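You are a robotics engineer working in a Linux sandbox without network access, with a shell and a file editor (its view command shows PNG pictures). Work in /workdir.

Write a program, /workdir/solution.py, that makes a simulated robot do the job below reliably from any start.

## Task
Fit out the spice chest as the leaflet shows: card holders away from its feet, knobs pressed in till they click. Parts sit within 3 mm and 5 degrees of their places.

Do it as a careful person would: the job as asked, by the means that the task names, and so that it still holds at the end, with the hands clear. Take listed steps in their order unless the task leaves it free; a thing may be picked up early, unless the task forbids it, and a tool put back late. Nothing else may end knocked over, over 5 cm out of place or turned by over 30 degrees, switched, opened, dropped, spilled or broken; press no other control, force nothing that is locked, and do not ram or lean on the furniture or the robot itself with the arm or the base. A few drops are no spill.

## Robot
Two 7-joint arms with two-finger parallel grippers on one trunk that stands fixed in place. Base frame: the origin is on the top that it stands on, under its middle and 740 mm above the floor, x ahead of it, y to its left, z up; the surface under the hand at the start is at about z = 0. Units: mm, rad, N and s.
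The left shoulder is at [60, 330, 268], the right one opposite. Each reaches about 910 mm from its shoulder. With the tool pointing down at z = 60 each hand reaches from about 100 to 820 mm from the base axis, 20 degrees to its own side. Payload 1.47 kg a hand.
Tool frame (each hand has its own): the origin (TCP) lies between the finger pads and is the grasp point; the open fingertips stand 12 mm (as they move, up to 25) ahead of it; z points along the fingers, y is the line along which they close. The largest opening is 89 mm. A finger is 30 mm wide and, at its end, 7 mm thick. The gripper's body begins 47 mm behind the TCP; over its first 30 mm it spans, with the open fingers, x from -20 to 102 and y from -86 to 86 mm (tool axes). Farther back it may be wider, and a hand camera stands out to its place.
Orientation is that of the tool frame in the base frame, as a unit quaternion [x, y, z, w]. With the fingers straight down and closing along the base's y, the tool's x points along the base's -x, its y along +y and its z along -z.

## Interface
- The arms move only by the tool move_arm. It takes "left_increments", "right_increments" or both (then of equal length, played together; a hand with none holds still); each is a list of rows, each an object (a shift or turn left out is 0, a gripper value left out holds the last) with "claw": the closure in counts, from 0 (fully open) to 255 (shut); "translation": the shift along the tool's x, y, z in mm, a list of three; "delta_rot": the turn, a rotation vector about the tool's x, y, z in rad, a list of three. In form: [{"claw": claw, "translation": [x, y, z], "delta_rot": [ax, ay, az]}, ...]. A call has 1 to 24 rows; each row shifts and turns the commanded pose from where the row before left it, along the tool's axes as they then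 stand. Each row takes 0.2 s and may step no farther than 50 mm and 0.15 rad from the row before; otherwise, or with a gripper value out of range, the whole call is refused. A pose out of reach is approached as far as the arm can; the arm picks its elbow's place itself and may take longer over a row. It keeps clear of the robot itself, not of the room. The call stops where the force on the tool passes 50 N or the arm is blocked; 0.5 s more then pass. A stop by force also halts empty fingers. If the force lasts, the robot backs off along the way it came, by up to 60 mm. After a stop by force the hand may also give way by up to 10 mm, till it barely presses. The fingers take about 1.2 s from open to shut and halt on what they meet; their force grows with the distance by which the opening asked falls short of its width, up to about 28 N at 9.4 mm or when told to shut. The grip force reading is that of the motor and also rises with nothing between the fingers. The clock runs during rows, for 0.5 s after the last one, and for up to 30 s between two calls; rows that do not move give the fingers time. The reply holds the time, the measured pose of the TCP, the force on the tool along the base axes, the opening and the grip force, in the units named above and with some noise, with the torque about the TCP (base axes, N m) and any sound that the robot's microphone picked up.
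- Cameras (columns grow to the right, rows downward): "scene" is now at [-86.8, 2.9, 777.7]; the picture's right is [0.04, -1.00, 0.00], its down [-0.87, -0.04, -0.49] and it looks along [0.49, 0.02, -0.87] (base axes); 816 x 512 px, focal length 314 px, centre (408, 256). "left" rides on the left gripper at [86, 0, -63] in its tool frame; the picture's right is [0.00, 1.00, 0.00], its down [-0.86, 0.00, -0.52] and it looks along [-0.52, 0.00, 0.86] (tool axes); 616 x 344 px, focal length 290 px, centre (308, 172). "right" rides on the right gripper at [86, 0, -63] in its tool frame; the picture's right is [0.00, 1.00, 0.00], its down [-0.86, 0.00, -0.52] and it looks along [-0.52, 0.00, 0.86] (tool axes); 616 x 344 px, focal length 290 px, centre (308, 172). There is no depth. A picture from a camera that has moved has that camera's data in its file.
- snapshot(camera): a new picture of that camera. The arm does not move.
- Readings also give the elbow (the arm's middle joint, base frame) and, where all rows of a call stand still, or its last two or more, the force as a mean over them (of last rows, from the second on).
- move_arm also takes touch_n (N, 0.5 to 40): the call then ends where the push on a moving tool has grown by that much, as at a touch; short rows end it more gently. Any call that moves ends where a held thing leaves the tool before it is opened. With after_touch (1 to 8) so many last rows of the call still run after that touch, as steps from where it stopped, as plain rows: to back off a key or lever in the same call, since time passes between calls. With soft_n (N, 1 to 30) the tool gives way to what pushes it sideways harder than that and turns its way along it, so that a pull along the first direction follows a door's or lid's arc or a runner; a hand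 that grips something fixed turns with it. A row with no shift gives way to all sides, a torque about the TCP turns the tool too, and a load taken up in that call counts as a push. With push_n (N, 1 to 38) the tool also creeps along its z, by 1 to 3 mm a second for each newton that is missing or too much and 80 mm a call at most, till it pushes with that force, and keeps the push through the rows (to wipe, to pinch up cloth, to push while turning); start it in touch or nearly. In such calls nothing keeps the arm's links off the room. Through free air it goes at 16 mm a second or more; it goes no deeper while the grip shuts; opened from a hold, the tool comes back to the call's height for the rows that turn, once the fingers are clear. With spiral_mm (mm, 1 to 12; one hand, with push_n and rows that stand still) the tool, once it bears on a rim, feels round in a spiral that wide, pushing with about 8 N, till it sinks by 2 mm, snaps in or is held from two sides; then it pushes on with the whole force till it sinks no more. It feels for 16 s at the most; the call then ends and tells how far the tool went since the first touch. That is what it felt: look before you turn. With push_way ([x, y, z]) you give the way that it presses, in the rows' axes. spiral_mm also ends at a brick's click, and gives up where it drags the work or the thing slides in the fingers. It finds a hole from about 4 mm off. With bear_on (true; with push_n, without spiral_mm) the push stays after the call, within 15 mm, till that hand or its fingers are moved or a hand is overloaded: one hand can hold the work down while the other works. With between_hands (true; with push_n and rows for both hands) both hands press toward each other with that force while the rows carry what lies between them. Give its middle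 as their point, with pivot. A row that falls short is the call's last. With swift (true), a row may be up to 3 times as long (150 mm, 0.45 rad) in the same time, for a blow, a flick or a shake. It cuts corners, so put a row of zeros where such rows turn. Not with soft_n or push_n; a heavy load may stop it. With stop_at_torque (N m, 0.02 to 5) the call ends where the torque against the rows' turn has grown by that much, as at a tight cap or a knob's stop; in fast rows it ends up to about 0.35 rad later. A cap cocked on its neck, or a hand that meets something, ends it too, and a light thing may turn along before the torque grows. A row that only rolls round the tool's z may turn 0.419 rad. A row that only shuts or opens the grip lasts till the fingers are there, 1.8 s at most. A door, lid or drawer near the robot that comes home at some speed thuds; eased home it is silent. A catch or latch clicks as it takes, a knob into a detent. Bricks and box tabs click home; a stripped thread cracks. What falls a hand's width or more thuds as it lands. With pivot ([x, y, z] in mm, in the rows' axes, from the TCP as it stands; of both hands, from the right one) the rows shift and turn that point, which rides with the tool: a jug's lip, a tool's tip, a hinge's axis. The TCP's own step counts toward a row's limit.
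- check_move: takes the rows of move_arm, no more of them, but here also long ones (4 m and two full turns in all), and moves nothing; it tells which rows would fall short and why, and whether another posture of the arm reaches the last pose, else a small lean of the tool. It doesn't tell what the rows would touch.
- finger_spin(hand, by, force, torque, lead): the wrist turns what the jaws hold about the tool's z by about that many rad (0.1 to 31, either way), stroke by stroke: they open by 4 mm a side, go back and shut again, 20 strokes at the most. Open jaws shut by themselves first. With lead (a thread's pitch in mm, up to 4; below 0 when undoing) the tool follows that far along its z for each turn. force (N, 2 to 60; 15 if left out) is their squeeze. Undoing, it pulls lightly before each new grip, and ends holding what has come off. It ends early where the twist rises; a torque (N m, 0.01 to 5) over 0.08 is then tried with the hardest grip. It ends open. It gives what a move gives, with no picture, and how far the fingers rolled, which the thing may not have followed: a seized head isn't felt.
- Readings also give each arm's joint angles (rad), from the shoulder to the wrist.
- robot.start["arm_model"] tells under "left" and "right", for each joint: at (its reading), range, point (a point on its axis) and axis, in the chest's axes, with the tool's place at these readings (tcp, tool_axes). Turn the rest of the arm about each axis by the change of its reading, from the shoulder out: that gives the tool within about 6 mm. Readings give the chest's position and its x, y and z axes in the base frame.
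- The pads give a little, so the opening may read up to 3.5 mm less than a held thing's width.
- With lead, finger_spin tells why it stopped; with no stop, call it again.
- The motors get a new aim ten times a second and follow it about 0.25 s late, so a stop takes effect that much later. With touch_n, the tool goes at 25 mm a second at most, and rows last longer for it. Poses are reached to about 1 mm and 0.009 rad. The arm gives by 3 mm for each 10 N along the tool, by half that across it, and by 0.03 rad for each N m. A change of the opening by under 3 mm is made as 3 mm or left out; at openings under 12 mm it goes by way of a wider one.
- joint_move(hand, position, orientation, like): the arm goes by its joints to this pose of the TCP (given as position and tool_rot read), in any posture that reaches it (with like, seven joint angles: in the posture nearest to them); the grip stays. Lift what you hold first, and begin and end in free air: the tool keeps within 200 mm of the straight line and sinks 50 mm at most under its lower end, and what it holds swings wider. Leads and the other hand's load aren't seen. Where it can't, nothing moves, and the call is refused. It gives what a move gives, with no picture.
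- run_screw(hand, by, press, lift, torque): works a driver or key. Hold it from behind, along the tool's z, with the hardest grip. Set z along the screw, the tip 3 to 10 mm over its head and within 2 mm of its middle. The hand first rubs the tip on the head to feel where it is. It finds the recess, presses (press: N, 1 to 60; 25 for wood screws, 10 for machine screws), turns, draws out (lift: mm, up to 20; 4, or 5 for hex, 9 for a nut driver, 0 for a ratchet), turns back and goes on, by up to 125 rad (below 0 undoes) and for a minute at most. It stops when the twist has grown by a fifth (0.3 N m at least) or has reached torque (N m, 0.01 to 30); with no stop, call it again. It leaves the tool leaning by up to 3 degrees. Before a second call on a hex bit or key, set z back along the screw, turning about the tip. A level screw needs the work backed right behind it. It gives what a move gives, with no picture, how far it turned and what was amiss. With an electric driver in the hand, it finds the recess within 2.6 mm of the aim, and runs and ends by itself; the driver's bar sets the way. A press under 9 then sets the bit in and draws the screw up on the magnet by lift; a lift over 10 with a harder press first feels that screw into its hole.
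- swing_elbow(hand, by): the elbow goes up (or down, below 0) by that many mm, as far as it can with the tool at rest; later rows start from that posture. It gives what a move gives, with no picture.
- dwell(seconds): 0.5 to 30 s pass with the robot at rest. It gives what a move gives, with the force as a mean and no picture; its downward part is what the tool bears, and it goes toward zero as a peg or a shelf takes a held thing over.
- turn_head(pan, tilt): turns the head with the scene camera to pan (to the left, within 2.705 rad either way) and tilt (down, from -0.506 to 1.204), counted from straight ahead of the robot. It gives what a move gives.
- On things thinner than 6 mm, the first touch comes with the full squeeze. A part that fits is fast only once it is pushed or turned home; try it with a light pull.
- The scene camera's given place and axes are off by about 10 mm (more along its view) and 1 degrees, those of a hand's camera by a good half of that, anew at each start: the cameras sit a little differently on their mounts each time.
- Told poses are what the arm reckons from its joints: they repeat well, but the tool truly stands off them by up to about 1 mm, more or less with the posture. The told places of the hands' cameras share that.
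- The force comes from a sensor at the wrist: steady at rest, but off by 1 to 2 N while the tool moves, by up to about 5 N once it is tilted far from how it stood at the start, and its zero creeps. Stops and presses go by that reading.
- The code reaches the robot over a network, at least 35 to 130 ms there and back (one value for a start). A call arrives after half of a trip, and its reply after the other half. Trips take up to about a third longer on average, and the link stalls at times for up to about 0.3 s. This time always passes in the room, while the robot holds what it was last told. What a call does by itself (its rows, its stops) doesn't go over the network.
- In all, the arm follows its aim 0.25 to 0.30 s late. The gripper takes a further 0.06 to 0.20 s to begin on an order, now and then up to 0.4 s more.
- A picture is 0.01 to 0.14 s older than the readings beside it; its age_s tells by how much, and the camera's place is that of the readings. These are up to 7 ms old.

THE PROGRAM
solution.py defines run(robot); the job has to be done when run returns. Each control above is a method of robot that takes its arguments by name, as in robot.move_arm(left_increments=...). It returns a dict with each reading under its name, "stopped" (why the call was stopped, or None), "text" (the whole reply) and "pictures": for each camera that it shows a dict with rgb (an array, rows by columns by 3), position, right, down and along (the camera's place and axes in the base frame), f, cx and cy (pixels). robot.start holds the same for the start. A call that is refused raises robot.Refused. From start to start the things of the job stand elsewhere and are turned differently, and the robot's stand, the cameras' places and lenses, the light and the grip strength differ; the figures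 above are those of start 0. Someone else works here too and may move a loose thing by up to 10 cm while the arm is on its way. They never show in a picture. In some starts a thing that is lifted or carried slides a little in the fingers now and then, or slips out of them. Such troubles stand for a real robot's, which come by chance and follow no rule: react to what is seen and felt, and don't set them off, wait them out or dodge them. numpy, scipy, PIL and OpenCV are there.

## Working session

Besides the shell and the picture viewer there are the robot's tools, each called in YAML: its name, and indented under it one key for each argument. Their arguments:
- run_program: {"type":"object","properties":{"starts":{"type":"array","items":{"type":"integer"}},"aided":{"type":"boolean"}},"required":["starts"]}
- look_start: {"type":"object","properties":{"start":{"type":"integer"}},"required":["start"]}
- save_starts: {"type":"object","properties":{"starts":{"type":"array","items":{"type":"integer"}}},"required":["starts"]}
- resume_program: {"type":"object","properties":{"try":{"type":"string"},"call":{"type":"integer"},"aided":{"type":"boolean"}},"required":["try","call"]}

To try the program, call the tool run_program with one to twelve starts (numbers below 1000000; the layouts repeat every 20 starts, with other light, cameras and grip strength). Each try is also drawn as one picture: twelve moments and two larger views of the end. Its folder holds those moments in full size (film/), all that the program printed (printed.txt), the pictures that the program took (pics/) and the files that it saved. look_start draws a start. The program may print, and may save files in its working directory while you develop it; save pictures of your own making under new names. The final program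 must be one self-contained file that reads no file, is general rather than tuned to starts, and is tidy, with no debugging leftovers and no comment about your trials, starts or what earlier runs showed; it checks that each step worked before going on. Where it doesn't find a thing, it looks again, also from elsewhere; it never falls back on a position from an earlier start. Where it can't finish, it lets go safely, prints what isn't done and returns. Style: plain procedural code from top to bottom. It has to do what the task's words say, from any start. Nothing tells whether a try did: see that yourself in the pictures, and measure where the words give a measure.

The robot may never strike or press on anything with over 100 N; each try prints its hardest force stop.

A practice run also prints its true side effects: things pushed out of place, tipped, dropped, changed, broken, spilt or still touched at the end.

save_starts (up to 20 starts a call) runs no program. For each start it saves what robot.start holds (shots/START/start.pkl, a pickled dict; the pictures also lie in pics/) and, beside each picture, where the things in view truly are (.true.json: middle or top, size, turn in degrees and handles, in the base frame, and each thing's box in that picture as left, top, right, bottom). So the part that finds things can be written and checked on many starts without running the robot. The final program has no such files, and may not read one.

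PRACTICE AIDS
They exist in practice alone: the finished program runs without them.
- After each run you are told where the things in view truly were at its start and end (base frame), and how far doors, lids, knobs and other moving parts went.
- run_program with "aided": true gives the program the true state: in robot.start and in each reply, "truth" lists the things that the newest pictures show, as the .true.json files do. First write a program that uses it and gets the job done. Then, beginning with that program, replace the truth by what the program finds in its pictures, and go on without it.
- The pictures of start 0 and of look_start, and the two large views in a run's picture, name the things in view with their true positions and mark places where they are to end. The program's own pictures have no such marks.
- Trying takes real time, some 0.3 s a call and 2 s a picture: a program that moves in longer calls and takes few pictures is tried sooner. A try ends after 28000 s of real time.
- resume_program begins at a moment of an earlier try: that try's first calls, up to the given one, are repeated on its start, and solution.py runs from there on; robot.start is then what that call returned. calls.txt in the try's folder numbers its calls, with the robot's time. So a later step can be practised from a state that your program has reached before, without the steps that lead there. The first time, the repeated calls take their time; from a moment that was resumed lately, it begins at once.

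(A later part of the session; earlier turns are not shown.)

```bash
cd /workdir && cat src/6_handling.py src/7_job.py
```

```text
# ---------------------------------------------------------------- choosing a grip

CARRY = 115.0   # how high the foot of a carried part goes
TOPPLE = 15.0   # how far the fingers hold an upturned knob off the bench when they lay it on its side


def grip(frame, tilt, width, inset, aside=0.0, flaw=0.0, final=False, spare=16):
    """A way to hold a part. The fingers close along the frame's y and come down its z, leaning by tilt.

    The frame's origin lies inset behind the fingertips and aside from their middle. A positive tilt lowers the
    camera's side of the hand. Only a final grip can bring the part into the chest.
    """
    pose = frame @ turn("y", tilt) @ DOWN @ shift(-aside, 0, inset - tip_reach(width))
    return {"pose": pose, "width": width, "open": min(round(width) + spare, OPEN), "flaw": flaw, "final": final}


def low_grip(frame, lean, width, depth, aside=0.0, **details):
    """A grip on a small part on the bench, with the fingers' lowest corner depth under the frame's origin."""
    inset = depth * np.interp(abs(lean), (0, 15, 30), (1, 0.65, 0.46))
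    if lean:
        aside = np.sign(lean) * max(16 - (depth - inset * np.cos(np.radians(lean))) / np.sin(np.radians(abs(lean))), 0)
    return grip(frame, lean, width, inset, aside, spare=9, **details)


def divider_grips():
    for x, spin, tilt in itertools.product((0, -25, 25), (0, 180), (0, 15, -15, 30, -30)):
        yield grip(shift(x, 0, -12) @ turn("z", spin), tilt, 6.0, 12, flaw=abs(x) / 10 + abs(tilt) / 20, final=True)


def drawer_grips(depth):
    """Grips on each face of a drawer, in its middle and at its ends. Only those across its front can put it in."""
    for side, spin, tilt, end in itertools.product(RESTS[DRAWERS[0]], (0, 90, 180, 270), range(-45, 46, 15), (-1, 0, 1)):
        frame = shift(z=-HEIGHT / 2) @ inv(side) @ turn("z", spin)
        length, width, height = np.round(np.abs([53.0, depth, HEIGHT] @ frame[:3, :3]))
        frame = frame @ shift(end * (length / 2 - 11), 0, height / 2 - 9 - 2 * abs(end))
        front = side[2, 2] > 0.5 and not end
        if width == depth and frame[2, 3] < -24:
            frame, width = shift(y=-1.1) @ frame, depth - 2.7
        flaw = 1.5 + (45 - abs(tilt)) / 30 if end else abs(tilt) / 20 + 0.5 * (not front)
        if end * tilt >= 0 and end + tilt != -46:
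            yield grip(frame, tilt, width, 9, flaw=flaw + (width == HEIGHT), final=front and width == 53 and abs(tilt) < 20)


def knob_grips():
    """A lying knob is taken with the hand leaning over its head, and put in with the hand leaning the other way.

    Where there is no room for that, it is taken any way round and laid down elsewhere.
    """
    head, lying = shift(z=KNOB_HEAD + 2), resting("knob", RESTS["knob"][0])
    skin = apply(lying, knob_model()[0].reshape(-1, 3))
    leans = [(lean, 0) for lean in (0, 15, -15, 30, -30, 38, -38, 45, -45, 53, -53)] + [(0, 9), (0, -9)]
    for spin, (lean, aside) in itertools.product(range(0, 360, 15), leans):
        if spin % 180 == 0:
            yield low_grip(head @ turn("y", -76) @ turn("z", spin), lean, 19.0, 8.8, aside,
                           flaw=abs(lean) / 60 + abs(aside) / 9, final=spin > 0 and lean < -35)
            yield low_grip(shift(z=KNOB_HEAD) @ turn("y", 180) @ turn("z", spin), lean, 19.0, 6.0, aside,
                           flaw=2 + abs(lean) / 60 + abs(aside) / 9)
        elif lean % 15 == 0:
            across = skin @ turn("z", spin)[:3, 1]
            middle = (skin[across.argmin()] + skin[across.argmax()]) / 2
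            yield low_grip(inv(lying) @ shift(*middle[:2], 7) @ turn("z", spin), lean, np.ptp(across), 5.8, aside,
                           flaw=2.5 + abs(lean) / 30 + abs(aside) / 9)
    for tilt in (0, 20, -20):
        yield grip(head, tilt, 19.0, 9 - abs(tilt) / 8, flaw=abs(tilt) / 20, final=tilt >= 0, spare=9)


@functools.cache
def grips_of(kind):
    return list(knob_grips() if kind == "knob" else divider_grips() if kind in DIVIDERS else drawer_grips(DEPTHS[kind]))


def hold_costs(hand, tools, widths, solids, rise):
    """What it costs to have the hand, so far open, at each pose and on the way there; infinite where it cannot be."""
    costs = np.where(tools[:, 2, 2] < -0.45, 0.0, np.inf)
    for width, height in itertools.product(set(widths), (3.0, rise / 2, rise)):
        some = np.flatnonzero((widths == width) & np.isfinite(costs))
        if len(some):
            gap = clearance(carried(backed(tools[some], height), hand_balls(width)), solids)
            costs[some] += np.where(gap < 0.8, np.inf, 4 * (gap < 2.5) + 2 * (height > 3) * np.maximum(1 - gap / 25, 0) ** 2)
    some = np.flatnonzero(np.isfinite(costs))
    if len(some):
        q, above = reach(hand, backed(tools[some], rise), solids)
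        costs[some] += (above + posture_costs(hand, *inverse(S["arms"][hand], tools[some], q), solids)) / 2
    return costs


def shortfall(kind, goal, held):
    """How far above its goal in the chest a part must be let go, so that the fingers stay off the rest."""
    if kind == "long divider":
        return 0.0
    width = {"short divider": 6.0, "knob": 19.0}.get(kind, 53.0)
    corners = [(x, y, tip_reach(width)) for x in (-15, 15) for y in (-width / 2, width / 2)]
    return max(RIM + 1.2 - apply(goal @ inv(held), corners)[:, 2].min(), 2.5)


def rise_from(kind, pose):
    return max(CARRY - lowest(kind, pose), 50)


def grip_costs(thing, poses, wanted=True, in_chest=False):
    """The cost of holding a part: by hand, by pose and by grip. It is infinite for the grips that are not wanted."""
    kind = thing["kind"]
    costs = np.full((len(HANDS), len(poses), len(grips_of(kind))), np.inf)
    columns = np.flatnonzero(np.broadcast_to(wanted, costs.shape[2]))
    pairs = [(pose, grips_of(kind)[column]) for pose in poses for column in columns]
    tools = np.array([raised(pose @ one["pose"], in_chest and shortfall(kind, pose, inv(one["pose"]))) for pose, one in pairs])
    widths = np.array([one["open"] for _, one in pairs])
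    for hand, rows in zip(HANDS, costs):
        rows[:, columns] = hold_costs(hand, tools, widths, obstacles(hand, thing), rise_from(kind, poses[0])).reshape(len(poses), -1)
    return costs


def free_spots(thing):
    """Places on the bare bench with room round them, the handiest first."""
    picture = S["bench"]
    spots = np.array(list(itertools.product(range(200, 701, 50), range(-450, 451, 50), [10.0])))
    round_about = spots[:, None] + np.array(list(itertools.product((-50, 0, 50), (-50, 0, 50), [-10])))
    at = pixels(picture, apply(inv(picture["pose"]), round_about))
    bare = (sample(colour_of(picture, "grey"), at) * within(picture, at)).mean(1)
    room = clearance(np.c_[spots, np.zeros(len(spots))][:, None], obstacles("left", thing)[1:], 150)
    chosen = []
    for k in np.argsort(np.linalg.norm(spots[:, :2] - [400, 0], axis=1) - 2 * room):
        if bare[k] > 0.8 and room[k] > 75 and not near(chosen, spots[k], 90):
            chosen.append(spots[k] * [1, 1, 0])
    return chosen


def lying_at(spot, kind, rests):
    return [shift(*spot) @ turn("z", yaw) @ resting(kind, tipped) for tipped in rests for yaw in range(0, 360, 30)]


def plan(thing, goals):
    """Chooses a hand, a grip and where the part goes next: to a goal, or first to a better place on the bench."""
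    kind, grips = thing["kind"], grips_of(thing["kind"])
    flaws, final = (np.array([one[key] for one in grips]) for key in ("flaw", "final"))
    starts = turns(thing["pose"], range(0, 360, 15) if kind == "knob" and abs(thing["pose"][2, 2]) > 0.9 else [0])
    takes, ends = grip_costs(thing, starts) + flaws, grip_costs(thing, goals, final, True)
    for hand, tried in thing["tried"]:
        takes[HANDS.index(hand)] += [[3 * (apart(start @ one["pose"], tried)[1] < 10) for one in grips] for start in starts]

    def choice(puts, poses):
        total = takes.min(1) + puts.min(1)
        h, g = np.unravel_index(total.argmin(), total.shape)
        return total[h, g], starts[takes[h, :, g].argmin()], HANDS[h], grips[g], poses[puts[h, :, g].argmin()], puts is ends

    best = choice(ends, goals)
    handy = final | (takes.min((0, 1)) < takes.min() + 2.4)
    for rests, wanted, bearable in ((RESTS[kind][:1], handy, 6), (RESTS[kind], True, 25)):
        if best[0] > bearable and kind not in DIVIDERS and np.isfinite(takes.min()):
            for k, spot in enumerate(free_spots(thing)[:8 if len(rests) == 1 else 4]):
                poses, onward = lying_at(spot, kind, rests), ends.min(1)
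                lays = holds = grip_costs(thing, poses, wanted)
                if kind == "knob" and thing["pose"][2, 2] < -0.9:
                    lays = np.minimum(holds, 4 + grip_costs(thing, raised(poses, TOPPLE), wanted))
                for _ in range(3):
                    puts = lays + 3 + (holds + flaws + onward[:, None]).min((0, 2))[:, None]
                    onward = np.minimum(onward, puts.min(1))
                best = min(best, choice(puts, poses), key=lambda option: option[0])
                if np.isfinite(best[0]) and (k or len(rests) > 1):
                    break
    if not np.isfinite(best[0]):
        raise Trouble(f"no way to handle the {kind} where it lies")
    S["plan cost"] = best[0] #D
    thing["pose"] = best[1]
    return best[2:]


# ---------------------------------------------------------------- taking and placing parts

def grip_made(kind, grip, width):
    """The grip that the shut fingers have, if any. A knob that is taken askew swings into line with them."""
    ways = [grip] + grips_of(kind) * (kind == "knob")
    ways = [one for one in ways if -4 < width - one["width"] < 2 and apart(one["pose"], grip["pose"])[1] < 65]
    return min(ways, key=lambda one: abs(width - one["width"]) * (one is not grip) + apart(one["pose"], grip["pose"])[1] / 20, default=None)


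def take(thing, hand, grip):
    """Picks a part up, after a last look at it from just above."""
    kind, planned = thing["kind"], thing["pose"]
    rise = rise_from(kind, planned)
    thing["tried"].append((hand, planned @ grip["pose"]))
    go(hand, backed(planned @ grip["pose"], rise))
    set_fingers(hand, grip["open"])
    glide(hand, backed(planned @ grip["pose"], 50))
    picture = look(hand)
    solids = hiders(picture, thing)
    shown = scores(picture, kind, planned, solids)[1][0]
    score, _, pose = match_near(picture, kind, [planned], 10, solids)
    pose = refine(picture, kind, pose, solids, [3, 3, 0.5, 1e-5, 1e-5, 0.05])[0]
    log("   before grip", kind, score, shown, pose[:3, 3] - planned[:3, 3], apart(pose, planned)[1]) #D
    if shown < 0.4:
        pose = planned
    elif score < SURE - 0.1 or apart(pose, planned)[0] > 12 or apart(pose, planned)[1] > 12:
        raise Trouble(f"the {kind} is no longer where it was")
    goal = pose @ grip["pose"]
    stopped = glide(hand, backed(goal, 35)) or glide(hand, backed(goal, 4), pace=5, touch_n=5)
    if not stopped and kind == "knob" and abs(pose[2, 2]) < 0.5:
        touched = glide(hand, raised(goal, -5), pace=1.01, touch_n=2.5)
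        log("   table at", tool(hand)[2, 3] - goal[2, 3], force(hand)) #D
        goal = raised(goal, tool(hand)[2, 3] - goal[2, 3] + 1.6 if touched else -3)
    if not stopped:
        glide(hand, goal)
        set_fingers(hand, 0)
        log("   gripped", opening(hand), force(hand)) #D
    got = grip_made(kind, grip, opening(hand))
    if stopped or not got:
        set_fingers(hand, grip["open"])
        raise Trouble(f"the fingers did not get hold of the {kind}")
    thing.update(hand=hand, held=inv(got["pose"]), grip=got, home=goal @ inv(got["pose"]))
    glide(hand, backed(goal, rise))


def measure_held(pictures, thing):
    """Finds how a part sits between the fingers, where it may have slid or swung. The first picture leads."""
    kind, hand = thing["kind"], tool(thing["hand"])
    solids = [hiders(picture, thing) for picture in pictures]
    pads = hand @ shift(*apply(thing["held"], MIDDLE[kind]) if kind == "knob" else (0, 0, tip_reach(opening(thing["hand"])) - 9))
    best = (0.0, 0.0, thing["held"])
    for span, swings, roll in ((0, [0], 0.004), (6, range(-6, 7, 2), 0.004), (20, range(-30, 31, 3), 0.004), (6, [0], 0.06)):
        if best[1] < (0.78 if roll < 0.01 else 0.55):
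            guesses = [pads @ turn("y", angle) @ inv(pads) @ hand @ thing["held"] for angle in swings]
            start = inv(pads) @ search(pictures[0], kind, guesses, span, solids[0], hand[:3, [0, 2]].T)[1]
            x, share = fit([(picture, kind, screens, lambda x, into=inv(picture["pose"]) @ pads: into @ twist(x) @ start)
                            for picture, screens in zip(pictures, solids)], np.array([2, 0.25, 1.5, roll, 0.04, roll]),
                           (4, 2.5, 1.5, 1.5) if roll < 0.01 else (12, 8, 4, 2.5, 1.5))
            pose = pads @ twist(x) @ start
            best = max(best, (scores(pictures[0], kind, pose, solids[0])[0][0], share, inv(hand) @ pose),
                       key=lambda match: match[0] + match[1])
    change = inv(inv(hand) @ pads) @ best[2] @ inv(inv(thing["grip"]["pose"])) @ inv(hand) @ pads #D
    log("   held", kind, best[0], best[1], change[:3, 3], np.degrees(rotation_vector(change))) #D
    thing["held"] = best[2]
    thing["pose"] = hand @ thing["held"]


def chest_in(picture):
    """The chest's pose as this picture shows it, which is what counts for the arm that took it."""
    chest = of_kind("chest")[0]
    solids = hiders(picture, chest)
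    best = (0.0, chest["pose"])
    for span in (0, 5):
        if best[0] < 0.75:
            guess = search(picture, "chest", [chest["pose"]], span, solids)[1]
            best = max(best, refine(picture, "chest", guess, solids, np.array([2, 2, 1, 0.003, 0.003, 0.004]))[::-1],
                       key=lambda match: match[0])
    log("   chest", best[0], (inv(chest["pose"]) @ best[1])[:3, 3], np.degrees(rotation_vector(inv(chest["pose"]) @ best[1]))) #D
    return best[1]


def sight(thing, place):
    """Measures the held part against the chest. Gives the pose of the part's place as seen from here.

    A divider shows only its edge to the hand that holds it, so the other hand looks at its face.
    """
    hand = thing["hand"]
    pictures = [look(hand)]
    chest = chest_in(pictures[0])
    if thing["kind"] in DIVIDERS:
        side = view_of(middle_of(thing) - 25 * UP, 290, [OTHER[hand]], without=thing, across=thing["pose"][:3, 0], slope=35)
        side["pose"] = chest @ inv(chest_in(side)) @ side["pose"]
        pictures.insert(0, side)
        park(OTHER[hand])
    measure_held(pictures, thing)
    return chest @ place


def feel_in(hand, seat, spacing):
    """Lowers the tool to its seat. Where the part catches, lifts it a little and tries beside. Tells if it got there."""
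    for k in range(10):
        aim = shift(*spacing * k ** 0.5 * np.array([np.cos(2.4 * k), np.sin(2.4 * k)])) @ seat
        height = S["aim"][hand][2, 3] - seat[2, 3]
        if k:
            glide(hand, raised(S["aim"][hand], 3.5), raised(aim, height + 3.5), raised(aim, height + 1.5))
        caught = glide(hand, raised(aim, max(height - 7, -1)), pace=1.01, touch_n=2.5)
        if not caught and height > 6:
            caught = glide(hand, raised(aim, -1), pace=3, touch_n=6)
        log("   peck", k, "at", tool(hand)[2, 3] - seat[2, 3], force(hand), bool(caught)) #D
        if tool(hand)[2, 3] < seat[2, 3] + 1.2:
            return True
    return False


def let_go(thing, pose, rise):
    hand = thing["hand"]
    thing.update(hand=None, pose=pose)
    set_fingers(hand, opening(hand) + 10)
    glide(hand, raised(S["aim"][hand], rise))


def put_down(thing, pose):
    """Sets a held part on the bench, or a divider in its rack."""
    hand, rise = thing["hand"], rise_from(thing["kind"], pose)
    go(hand, raised(pose @ inv(thing["held"]), rise))
    if thing["kind"] in DRAWERS:
        measure_held([look(hand)], thing)
    goal = pose @ inv(thing["held"])
    glide(hand, raised(goal, 40 if thing["kind"] not in DIVIDERS else 24))
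    if thing["kind"] in DIVIDERS:
        feel_in(hand, raised(goal, 7), 0.6)
    if not glide(hand, raised(S["aim"][hand], min(goal[2, 3] + 12 - S["aim"][hand][2, 3], 0)), pace=5, touch_n=5):
        glide(hand, raised(S["aim"][hand], -17), pace=1.01, touch_n=2)
    log("   put down at", tool(hand)[2, 3] - goal[2, 3]) #D
    let_go(thing, pose, rise)


def set_aside(thing):
    """Puts a held part where it can be taken again. If the arm gets to no such place, sets it on what lies below."""
    hand, kind = thing["hand"], thing["kind"]
    if kind in DIVIDERS:
        others = [other["pose"][:3, 3] for other in loose(*DIVIDERS) if other is not thing]
        poses = [slot for slot in S["slots"] if not near(others, slot[:3, 3], 30)]
    else:
        as_held = shift(*-thing["pose"][:3, 3]) @ thing["pose"]
        poses = [pose for spot in free_spots(thing)[:3] for pose in lying_at(spot, kind, RESTS[kind] + [as_held])]
    poses = np.array(poses + [thing["home"]])
    costs = hold_costs(hand, raised(poses @ inv(thing["held"]), 6), np.full(len(poses), opening(hand) + 10), obstacles(hand, thing), CARRY)
    for k in np.argsort(costs + 6 * (np.abs(poses[:, 2, 2] - RESTS[kind][0][2, 2]) > 0.01))[:3]:
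        with contextlib.suppress(Trouble):
            if thing["hand"] and np.isfinite(costs[k]):
                put_down(thing, poses[k])
    if thing["hand"]:
        glide(hand, raised(tool(hand), -lowest(kind, thing["pose"])), pace=3, touch_n=3)
        let_go(thing, thing["pose"], CARRY)


def put_in(thing, goal):
    """Carries a held part over its place in the chest, feels it in and lets go."""
    hand, kind, chest = thing["hand"], thing["kind"], of_kind("chest")[0]["pose"]
    place, length = inv(chest) @ goal, RIM - lowest(kind, goal)
    go(hand, raised(goal @ inv(thing["held"]), length + 35))
    for spacing in (0.33, 0.45, 0.6, 0.4, 0.8)[:5 if kind in DIVIDERS else 3]:
        glide(hand, raised(goal @ inv(thing["held"]), length + 22))
        goal = sight(thing, place)
        seat = raised(goal @ inv(thing["held"]), shortfall(kind, goal, thing["held"]))
        room = clearance(carried(raised(seat, 3)[None], hand_balls(opening(hand))), obstacles(hand, thing))[0]
        log("   room", room, "short", shortfall(kind, goal, thing["held"])) #D
        if room < -2 or shortfall(kind, goal, thing["held"]) > (4.5 if kind == "knob" else 38):
            raise Trouble(f"the {kind} has slid too far in the fingers")
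        leeway = shift(*1.1 * (kind in DRAWERS) * goal[:3, 1])
        glide(hand, leeway @ raised(goal @ inv(thing["held"]), length + 4))
        if feel_in(hand, leeway @ seat, spacing * (2.5 if kind == "knob" else 1)):
            if kind in DRAWERS:
                glide(hand, inv(leeway) @ S["aim"][hand])
            log("   seated", force(hand), opening(hand), "short", shortfall(kind, goal, thing["held"])) #D
            return let_go(thing, chest @ place, 55)
    raise Trouble(f"the {kind} does not go in")


def shows_in_place(picture, thing, pose):
    """Whether the picture shows the part at this pose in the chest: a knob's outline, or the colours of any other's top."""
    kind, solids = thing["kind"], hiders(picture, thing)
    if kind == "knob":
        return match_near(picture, kind, [raised(pose, 1)], 4, solids)[0] > SURE - 0.02
    top = box_model(kind)[1]
    top = top[(top[:, 2] >= 0) & unhidden(picture["pose"][:3, 3], apply(pose, top[:, :3]), picture["robot"])]
    at = pixels(picture, apply(inv(picture["pose"]) @ pose, top[:, :3]))
    top, at = top[within(picture, at)], np.round(at[within(picture, at)]).astype(int)
    return picture["colours"][at[:, 1], at[:, 0], top[:, 3].astype(int)].sum() > 0.5 * len(top)


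def press_home(thing):
    """Presses a part in the chest with the shut fingertips: a knob till it clicks, any other till it is flush."""
    kind, options = thing["kind"], []
    crown = shift(*thing["pose"][:3, 3] + UP * (KNOB[-1, 0] if kind == "knob" else 0))
    tools = np.array([crown @ turn("z", yaw) @ turn("x", lean) @ DOWN @ shift(0, -5 * np.sign(lean), -tip_reach(0))
                      for yaw in range(0, 360, 30) for lean in (0, 15, -15)])
    for hand in HANDS:
        q, costs = reach(hand, raised(tools, 55), obstacles(hand))
        costs += (hold_costs(hand, tools, np.zeros(len(tools)), obstacles(hand, thing), 55)
                  + 0.5 * np.abs(q - joints(hand)).max(1) + 150 * (1 + tools[:, 2, 2]))
        options += zip(costs, [hand] * len(tools), tools)
    clicks = S["clicks"]
    for _, hand, top in sorted(options, key=lambda option: option[0])[:4]:
        go(hand, raised(top, 55))
        set_fingers(hand, 0)
        if kind == "knob" and not shows_in_place(look(hand), thing, thing["pose"]):
            lose(thing, "does not stand in its hole")
        zero = force(hand)
        glide(hand, raised(top, 12 if kind == "knob" else 36))
        touched = glide(hand, raised(top, -4), pace=1.5 if kind == "knob" else 3, touch_n=3)
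        log("   touch", tool(hand)[2, 3] - top[2, 3], bool(touched)) #D
        for _ in range(24 * bool(touched)):
            push, proud = force(hand) - zero, tool(hand)[2, 3] - top[2, 3]
            if S["clicks"] > clicks or push[2] > (34 if kind == "knob" else 20 if proud > 1.2 else 6):
                break
            glide(hand, shift(*0.35 * push[:2], -2.5) @ S["aim"][hand])
            log("   press", (tool(hand) - top)[:3, 3], force(hand) - zero) #D
        proud = tool(hand)[2, 3] - top[2, 3]
        glide(hand, raised(S["aim"][hand], top[2, 3] + 55 - S["aim"][hand][2, 3]))
        set_fingers(hand, OPEN)
        if not touched:
            lose(thing, "is not in its place")
        if S["clicks"] > clicks or (kind != "knob" and proud < 2.2):
            return
    print(f"The {kind} was pressed firmly, but may not be home.")


# ---------------------------------------------------------------- the job

# The leaflet's steps: each part with its place in the chest, and the turns about the upright that make no difference.
STEPS = ([("long divider", shift(0, 11, RIM), (0, 180))]
         + [("short divider", shift(x, 3, RIM), (90,)) for x in (-30, 30)]
         + [(kind, shift(x, ROWS[kind], RIM), (0,)) for kind in DRAWERS for x in COLUMNS]
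         + [("knob", shift(x, ROWS[kind] + HOLE, RIM), range(0, 360, 30)) for x in sorted(COLUMNS, key=abs) for kind in DRAWERS])


def wake(robot):
    THINGS.clear()
    S.clear()
    S.update(robot=robot, reply=robot.start, clicks=0, blanks=[], slots=[])
    S["mount"] = {camera: np.zeros(6) for camera in HANDS + ("scene",)}
    trunk = frame_of(robot.start["chest position"], robot.start["chest axes"])
    S["arms"] = {hand: arm_chain(robot.start["arm_model"][hand], trunk) for hand in HANDS}
    S["aim"] = {hand: tool(hand) for hand in HANDS}
    S["eye"] = {hand: inv(tool(hand)) @ camera_pose(robot.start["pictures"][hand]) for hand in HANDS}


def clear_hands():
    """Sets aside whatever is held, and lifts the open hands away from the work."""
    for hand in HANDS:
        for _ in range(3):
            thing = load_of(hand)
            foot = lowest(thing["kind"], thing["pose"]) if thing else tool(hand)[2, 3] - 40
            with contextlib.suppress(Trouble):
                if foot < CARRY - 2:
                    glide(hand, backed(tool(hand), CARRY - foot))
                if thing:
                    set_aside(thing)
        if opening(hand) < OPEN - 3 and not load_of(hand):
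            set_fingers(hand, OPEN)


def recover(thing, goal):
    """Finds out where a part is after something went amiss with it. Gives it if it is in its place after all."""
    S.update({"last seen": middle_of(thing), "blanks": []})
    if near([thing["pose"][:3, 3]], goal[:3, 3], 40) and shows_in_place(view_of(goal[:3, 3], 230, without=thing), thing, goal):
        forget(thing)
        return new_thing(thing["kind"], goal)
    if thing["fell"]:
        trace(thing)
    return None


def move_on(thing, goals):
    """Brings a loose part into the chest, or first to a better place on the bench. Tells if it is in."""
    thing["sure"] = False
    hand, how, pose, in_chest = plan(thing, goals)
    log("PLAN", thing["kind"], hand, in_chest, S["plan cost"], thing["pose"][:3, 3], thing["pose"][2, :3], "->", pose[:3, 3], pose[2, :3], "lean", round(np.degrees(np.arccos(-(thing["pose"] @ how["pose"])[2, 2].clip(-1, 1)))), "width", how["width"]) #D
    take(thing, hand, how)
    if in_chest:
        put_in(thing, pose)
    else:
        put_down(thing, pose)
        thing.update(tried=[], fails=0, score=1.0)
        clear_hands()
    return in_chest


def fit_part(kind, place, spins):
    """Gets one part into its place, and begins again where something goes amiss."""
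    goals, amiss = [of_kind("chest")[0]["pose"] @ place @ turn("z", spin) for spin in spins], None
    for _ in range(14):
        thing, amiss = amiss, None
        try:
            thing = thing and recover(thing, goals[0])
            if not thing:
                glance(kind)
                thing = find(kind)
                if not thing:
                    break
                if not move_on(thing, goals):
                    continue
            press_home(thing)
            thing["done"] = True
            log("DONE", kind) #D
            return
        except Trouble as trouble:
            print(f"Trying again: {trouble}.")
            log("TROUBLE", trouble) #D
            clear_hands()
            if thing:
                thing["fails"] += 1
                amiss = thing
    raise Trouble(f"no {kind} could be brought into its place")


def run(robot):
    wake(robot)
    steps = list(STEPS)
    try:
        survey()
        read_rack()
        while steps:
            fit_part(*steps[0])
            steps.pop(0)
        print("The chest is fitted out.")
    except Trouble as trouble:
        print(f"Stopped, because {trouble}. Not fitted: {', '.join(step[0] for step in steps)}.")
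        log("STOPPED", trouble) #D
    with contextlib.suppress(Trouble):
        clear_hands()
        for hand in HANDS:
            park(hand)
```

```bash
cd /workdir && cat dev/off.py dev/ed.py dev/x2.py dev/debug.py dev/v.py dev/lg.sh; ls runs | tail -40
```

```text
# offline helpers: exec the sources, load saved pictures
import sys,glob,json,pickle,time,os
from PIL import Image
for f in sorted(glob.glob('/workdir/src/[0-9]_*.py')): exec(compile(open(f).read(),f,'exec'))
exec(open('/workdir/dev/debug.py').read())
sys.path.insert(0,'/workdir/dev')
from mont import mont
def start(s):
    st=pickle.load(open(f'/workdir/shots/{s%20}/start.pkl','rb'))
    S.update(blanks=[],slots=[],eye={h:MOUNT for h in HANDS},reply=dict(st),arms={h:arm_chain(st['arm_model'][h],shift(0,0,268)) for h in HANDS},mount={c:np.zeros(6) for c in ('left','right','scene')})
    THINGS.clear(); return st
MOUNT=np.eye(4); MOUNT[:3,:3]=np.array([[0,1,0],[-0.8545,0,-0.5194],[-0.5194,0,0.8545]]).T; MOUNT[:3,3]=86,0,-63
def pic(f,width=88.7,parked=False):
    j=json.load(open(f[:-4]+'.json')); j['rgb']=np.array(Image.open(f).convert('RGB')); cam=f[:-4].split('_')[-1].rstrip('0123456789')
    if cam in HANDS:
        T=np.eye(4); T[:3,:3]=np.transpose([j['right'],j['down'],j['along']]); T[:3,3]=j['position']; T=T@inv(MOUNT)
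        S['reply'][cam+'_position']=T[:3,3]; S['reply'][cam+'_tool_rot']=Rotation.from_matrix(T[:3,:3]).as_quat(); S['reply'][cam+'_grip_width']=width
    if parked:
        for h in HANDS: S['reply'][h+'_joint angles']=PARKED
    p=picture_from(cam,j); p['raw']=j['rgb']; return p
def truth(s):
    out={}
    for c in ('scene','left','right'):
        for t in json.load(open(f'/workdir/shots/{s%20}/pics/000_{c}.true.json'))['things']: out[tuple(t['centre'])]=t
    return list(out.values())
def mount0():
    S['mount']['left']=np.array([-1.81,-5.89,1.13,.0063,.0002,.0092]); S['mount']['right']=np.array([-1.89,2.04,3.4,.0071,.0101,.0073])
def snaps(run):
    """pictures of a run with the state at each"""
    s=int(run.split('start')[-1]); start(s); L=pickle.load(open(f'/workdir/runs/{run}/snaps.pkl','rb'))
    fs=sorted((f for f in glob.glob(f'/workdir/runs/{run}/pics/*.png') if not f.split('/')[-1].startswith('000_')),key=lambda f:int(f.split('/')[-1].split('_')[0]))
    assert len(fs)>=len(L),(len(fs),len(L))
    for f,sn in zip(fs[len(fs)-len(L):],L): sn['file']=f
    return L
def load(sn,things=True,mount=None):
    S['reply']=sn['reply']; S['mount']=dict(mount or sn['mount']); S['eye']=sn['eye']
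    if things: THINGS[:]=[{'fell':False,**t,'tried':[]} for t in sn['things']]
    j=json.load(open(sn['file'][:-4]+'.json')); j['rgb']=np.array(Image.open(sn['file']).convert('RGB'))
    p=picture_from(sn['cam'],j); p['raw']=j['rgb']; return p
def sub(p,old,new,n=1):
    p='/workdir/src/'+[f for f in __import__('os').listdir('/workdir/src') if f.startswith(str(p))][0]
    s=open(p).read(); assert s.count(old)>=1,(p,old); s=s.replace(old,new) if n==0 else s.replace(old,new,n); open(p,'w').write(s)
def between(p,a,b,new):
    p='/workdir/src/'+[f for f in __import__('os').listdir('/workdir/src') if f.startswith(str(p))][0]
    s=open(p).read(); i=s.index(a); j=s.index(b,i+1) if b else len(s); open(p,'w').write(s[:i]+new+s[j:])
import pickle
_look=look; SNAPS=[]
def look(camera):
    p=_look(camera)
    SNAPS.append({'cam':camera,'reply':{k:v for k,v in S['reply'].items() if k not in('pictures','text','truth','arm_model')},'things':[dict(t) for t in THINGS],'mount':dict(S['mount']),'eye':S['eye'],'arms':S['arms'],'slots':S['slots']})
    pickle.dump(SNAPS,open('snaps.pkl','wb'))
    return p
def again(robot,run,k=-1):
    sn=pickle.load(open(f'/workdir/runs/{run}/snaps.pkl','rb'))[k]; s=int(run.split('start')[-1])
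    st=pickle.load(open(f'/workdir/shots/{s%20}/start.pkl','rb'))
    S.update(robot=robot,clicks=0,blanks=[],slots=sn.get('slots',[]),mount=sn['mount'],eye=sn['eye'],arms=sn.get('arms') or {h:arm_chain(st['arm_model'][h],shift(z=268)) for h in HANDS})
    THINGS[:]=[{'score':1.,'fails':0,'fell':False,**t,'tried':[]} for t in sn['things']]; order('dwell',seconds=0.5); S['aim']={h:tool(h) for h in HANDS}
_order=order
def order(control,**a):
    r=_order(control,**a)
    if r.get('heard'): log('   HEARD',r['heard'])
    return r


np.set_printoptions(precision=2, suppress=True, linewidth=170)
import sys
LOGFILE = open("log.txt", "a") if "/runs/" in __import__("os").getcwd() or __name__ != "__main__" else sys.stdout
def log(*a):
    print("%6.1f" % S.get("reply", {}).get("clock", 0), *[("%.2f" % x if isinstance(x, (float, np.floating)) else x) for x in a], flush=True, file=LOGFILE)
def overlay(p, items=None, s=2, crop=None):
    im = cv2.resize(p.get('raw', p['rgb']).clip(0, 255).astype(np.uint8), None, fx=s, fy=s, interpolation=cv2.INTER_CUBIC)
    allp = []
    for it in (items if items is not None else THINGS):
        kind, pose = (it['kind'], it['pose']) if isinstance(it, dict) else it
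        T = inv(p['pose']) @ pose; e = outward(kind, inv(T)[:3, 3])[0]
        e = e[unhidden(p['pose'][:3, 3], apply(pose, e[:, :3]), hiders(p, it) if isinstance(it, dict) else p['robot'])]
        at = (pixels(p, apply(T, e[:, :3])) + .5) * s - .5; allp.append(at)
        for q in at:
            if abs(q).max() < 1e4: cv2.circle(im, tuple((q * 16).astype(int).tolist()), 12, (0, 255, 0), -1, cv2.LINE_AA, 4)
    if crop:
        m = np.vstack(allp); c = ((m.min(0) + m.max(0)) / 2).astype(int); x, y = np.maximum(c - crop // 2, 0); im = im[y:y + crop, x:x + crop]
    return im
# v.py run idx... : overlays of the state after each picture
exec(open('/workdir/dev/off.py').read())
L=snaps(sys.argv[1]); ims=[]
if len(sys.argv)<3: print([(i,s['cam'][0],round(s['reply']['clock'])) for i,s in enumerate(L)]); sys.exit()
for a in sys.argv[2:]:
    raw=a.endswith('r'); i=int(a.rstrip('r')); p=load(L[i]); 
    for t in THINGS:
        if t['hand'] and not raw: measure_held([p],t)
    ims.append(overlay(p,[] if raw else [t for t in THINGS if t['kind'] not in('leaflet','back board','clutter')],1.5 if p['camera']!='scene' else 1.13))
mont(ims,'/workdir/pics/a.png',1,2)
#!/bin/bash
# lg.sh RUN from to : log lines in a time window
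awk -v a=${2:-0} -v b=${3:-99999} '$1>=a && $1<=b' /workdir/runs/$1/log.txt | grep -v "press \[\|in place\|seated\|gripped\|table at" | cut -c1-${W:-170}
022_start2
022_start3
022_start4
022_start6
023_start11
023_start12
023_start13
023_start2
023_start3
023_start5
023_start6
023_start7
023_start8
023_start9
024_start14
024_start15
024_start16
024_start18
024_start7
025_start11
025_start13
025_start14
025_start15
025_start16
025_start17
025_start19
025_start2
025_start5
025_start7
026_start20
026_start21
026_start23
026_start24
026_start26
026_start28
026_start29
026_start30
026_start32
026_start34
026_start38
```

```bash
cd /workdir && grep -h "camera " runs/02[3-6]*/log.txt | awk '{print $3, $NF}' | sort | awk '{a[$1]=a[$1]" "$2} END{for(k in a) print k, a[k]}'; grep -h "chest view" runs/02[3-6]*/log.txt | tr -d '[]' | awk '{m=$5; if($6>m)m=$6; printf "%.2f\n", m}' | sort | uniq -c | awk '{printf "%s:%s ", $2,$1}'; echo; grep -h "fixture" runs/02[3-6]*/log.txt | awk '{k=$3; v=$4; if(k=="back"){v=$5}; print k, v}' | sort | awk '{a[$1]=a[$1]" "$2} END{for(k in a) print k, a[k]}'
```

```text
left  0.56 0.77 0.78 0.79 0.81 0.81 0.82 0.82 0.84 0.84 0.84 0.85 0.85 0.85 0.86 0.86 0.86 0.86 0.87 0.87 0.87 0.87 0.87 0.87 0.88 0.88 0.88 0.88 0.89 0.89 0.89 0.89 0.90 0.90
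scene  0.70 0.71 0.73 0.75 0.75 0.75 0.75 0.76 0.76 0.76 0.76 0.77 0.77 0.77 0.78 0.78 0.78 0.78 0.78 0.79 0.80 0.80 0.80 0.80 0.80 0.81 0.82 0.82 0.82 0.82 0.84 0.84 0.85 0.85
the  chest
right  0.81 0.81 0.82 0.82 0.83 0.84 0.84 0.84 0.85 0.86 0.86 0.86 0.86 0.86 0.87 0.87 0.87 0.87 0.87 0.87 0.87 0.88 0.88 0.88 0.88 0.88 0.89 0.89 0.89 0.89 0.90 0.90 0.91 0.91
0.47:2 0.50:2 0.52:2 0.55:1 0.56:5 0.57:4 0.58:4 0.59:1 0.60:2 0.62:3 0.63:1 0.65:1 0.66:2 0.67:1 0.70:1 0.71:2 0.73:2 0.74:3 0.75:2 0.76:3 0.77:7 0.78:18 0.79:14 0.80:15 0.81:15 0.82:23 0.83:18 0.84:8 0.85:10 0.86:10 0.87:16 0.88:19 0.89:19 0.90:17 0.91:15 0.92:9 0.93:7 0.94:7 0.95:2 0.96:2 0.99:1 
chest  0.60 0.64 0.65 0.65 0.70 0.71 0.72 0.72 0.72 0.72 0.74 0.74 0.74 0.74 0.75 0.75 0.75 0.75 0.75 0.76 0.76 0.76 0.77 0.77 0.77 0.77 0.77 0.77 0.78 0.78 0.79 0.81 0.81 0.82 0.82 0.82 0.82 0.84 0.85
block  0.81 0.81 0.82 0.82 0.85 0.86 0.86 0.86 0.86 0.87 0.87 0.87 0.87 0.87 0.87 0.87 0.88 0.88 0.88 0.88 0.88 0.88 0.88 0.88 0.88 0.89 0.89 0.89 0.89 0.89 0.90 0.90 0.90 0.90 0.90 0.90 0.90 0.90 0.90 0.90 0.90 0.91 0.91 0.91 0.91 0.91 0.91 0.91 0.91 0.92 0.92 0.92 0.92 0.92 0.92 0.92 0.92 0.92 0.92 0.92 0.92 0.92 0.92 0.93 0.93 0.93 0.93 0.93 0.93
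back  0.48 0.50 0.52 0.52 0.52 0.53 0.53 0.53 0.53 0.54 0.54 0.56 0.56 0.56 0.56 0.56 0.56 0.56 0.57 0.57 0.57 0.57 0.57 0.58 0.58 0.58 0.58 0.58 0.59 0.59 0.59 0.59 0.59 0.60 0.60 0.60 0.60 0.60 0.60 0.61 0.61 0.61 0.61 0.61 0.61 0.62 0.62 0.62 0.62 0.62 0.62 0.62 0.62 0.62 0.62 0.62 0.63 0.63 0.63 0.63 0.64 0.64 0.65 0.66 0.67 0.68 0.68 0.69 0.69 0.70 0.71
leaflet  0.00 0.00 0.44 0.45 0.46 0.46 0.50 0.57 0.60 0.60 0.60 0.60 0.61 0.62 0.63 0.63 0.63 0.63 0.63 0.63 0.64 0.64 0.64 0.64 0.64 0.64 0.65 0.65 0.66 0.66 0.66 0.66 0.66 0.66 0.67 0.67 0.67 0.67 0.67 0.67 0.67 0.67 0.67 0.67 0.67 0.67 0.68 0.68 0.68 0.68 0.69 0.69 0.69 0.69 0.69 0.70 0.70 0.70 0.70 0.71 0.71 0.72 0.72 0.72 0.72 0.72 0.72 0.72 0.72 0.73 0.73 0.73 0.73 0.75
rack  0.69 0.69 0.69 0.70 0.71 0.72 0.73 0.73 0.73 0.73 0.74 0.74 0.74 0.74 0.74 0.74 0.74 0.74 0.75 0.75 0.75 0.75 0.75 0.75 0.75 0.76 0.76 0.76 0.76 0.76 0.76 0.76 0.76 0.76 0.77 0.77 0.77 0.77 0.77 0.77 0.77 0.77 0.77 0.77 0.78 0.78 0.78 0.78 0.79 0.79 0.79 0.79 0.79 0.79 0.79 0.79 0.79 0.79 0.80 0.81 0.81 0.81 0.82 0.82 0.82 0.82 0.82 0.83 0.83
```

```bash
cd /workdir && grep -n "DONE" runs/026_start34/log.txt | tail -1; awk '$1>1000' runs/026_start34/log.txt | grep "part?\|inspect\|TROUBLE\|STOPPED\|DONE" | cut -c1-150 | tail -70; grep -h "^ *[0-9.]* inspect knob" runs/02[3-6]*/log.txt | awk '{print $6}' | sort | uniq -c | awk '{printf "%s:%s ", $2,$1}'
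```

```text
260: 971.0 DONE knob
1001.4    part? knob 0.56 [1045.  285.   10.] [1066.65  280.72    6.85] [-0.97 -0.    0.24]
1001.4    part? knob 0.59 [1012.5  315.    10. ] [1013.73  318.19    6.85] [-0.97  0.    0.24]
1001.4 TROUBLE no way to handle the knob where it lies
1009.6    part? knob 0.58 [1035.   292.5   10. ] [1037.56  296.86    6.85] [-0.97  0.    0.24]
1009.6    part? knob 0.60 [1005.  325.   10.] [1012.57  324.84    6.85] [-0.97 -0.    0.24]
1017.1    part? knob 0.55 [1042.5  285.    10. ] [1053.99  288.37    6.85] [-0.97  0.    0.24]
1017.1    part? knob 0.60 [1010.   317.5   10. ] [1014.02  325.18    6.85] [-0.97  0.    0.24]
1017.1    part? knob 0.61 [482.5 207.5  90. ] [495.49 222.83  86.85] [-0.97  0.    0.24]
1017.1    part? knob 0.61 [440.  167.5  90. ] [443.06 170.96  86.85] [-0.97  0.    0.24]
1017.1    part? knob 0.56 [437.5 147.5  90. ] [438.25 165.09  86.85] [-0.97  0.    0.24]
1017.1    part? knob 0.60 [422.5 150.   90. ] [410.96 139.09  86.85] [-0.97  0.    0.24]
1017.1    part? knob 0.60 [400. 130.  90.] [407.46 145.21  86.85] [-0.97 -0.    0.24]
1089.9    part? knob 0.70 [492.5  70.   10. ] [502.6   76.1    6.85] [-0.97  0.    0.24]
1107.0 inspect knob -> knob 0.63 [502.92  75.82   6.85] [-0.97 -0.    0.24] -159
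1110.1 inspect knob -> knob 0.61 [502.91  75.68   6.85] [-0.97  0.    0.24] -160
1116.5 inspect knob -> knob 0.65 [502.91  75.68   6.85] [-0.97  0.    0.24] -160
1251.9 STOPPED no knob could be brought into its place
0.40:4 0.41:1 0.42:6 0.43:2 0.44:4 0.46:1 0.48:1 0.50:2 0.51:2 0.52:5 0.53:6 0.54:3 0.55:5 0.56:4 0.57:4 0.58:5 0.59:5 0.60:4 0.61:10 0.62:6 0.63:5 0.64:4 0.65:5 0.66:4 0.67:3 0.68:1 0.69:6 0.71:3 0.72:3 0.73:1 0.74:1 0.75:5 0.76:6 0.77:6 0.78:8 0.79:7 0.80:13 0.81:9 0.82:13 0.83:14 0.84:23 0.85:19 0.86:15 0.87:22 0.88:18 0.89:15 0.90:17 0.91:16 0.92:14 0.93:9 0.94:10 0.95:5 0.96:2 
```

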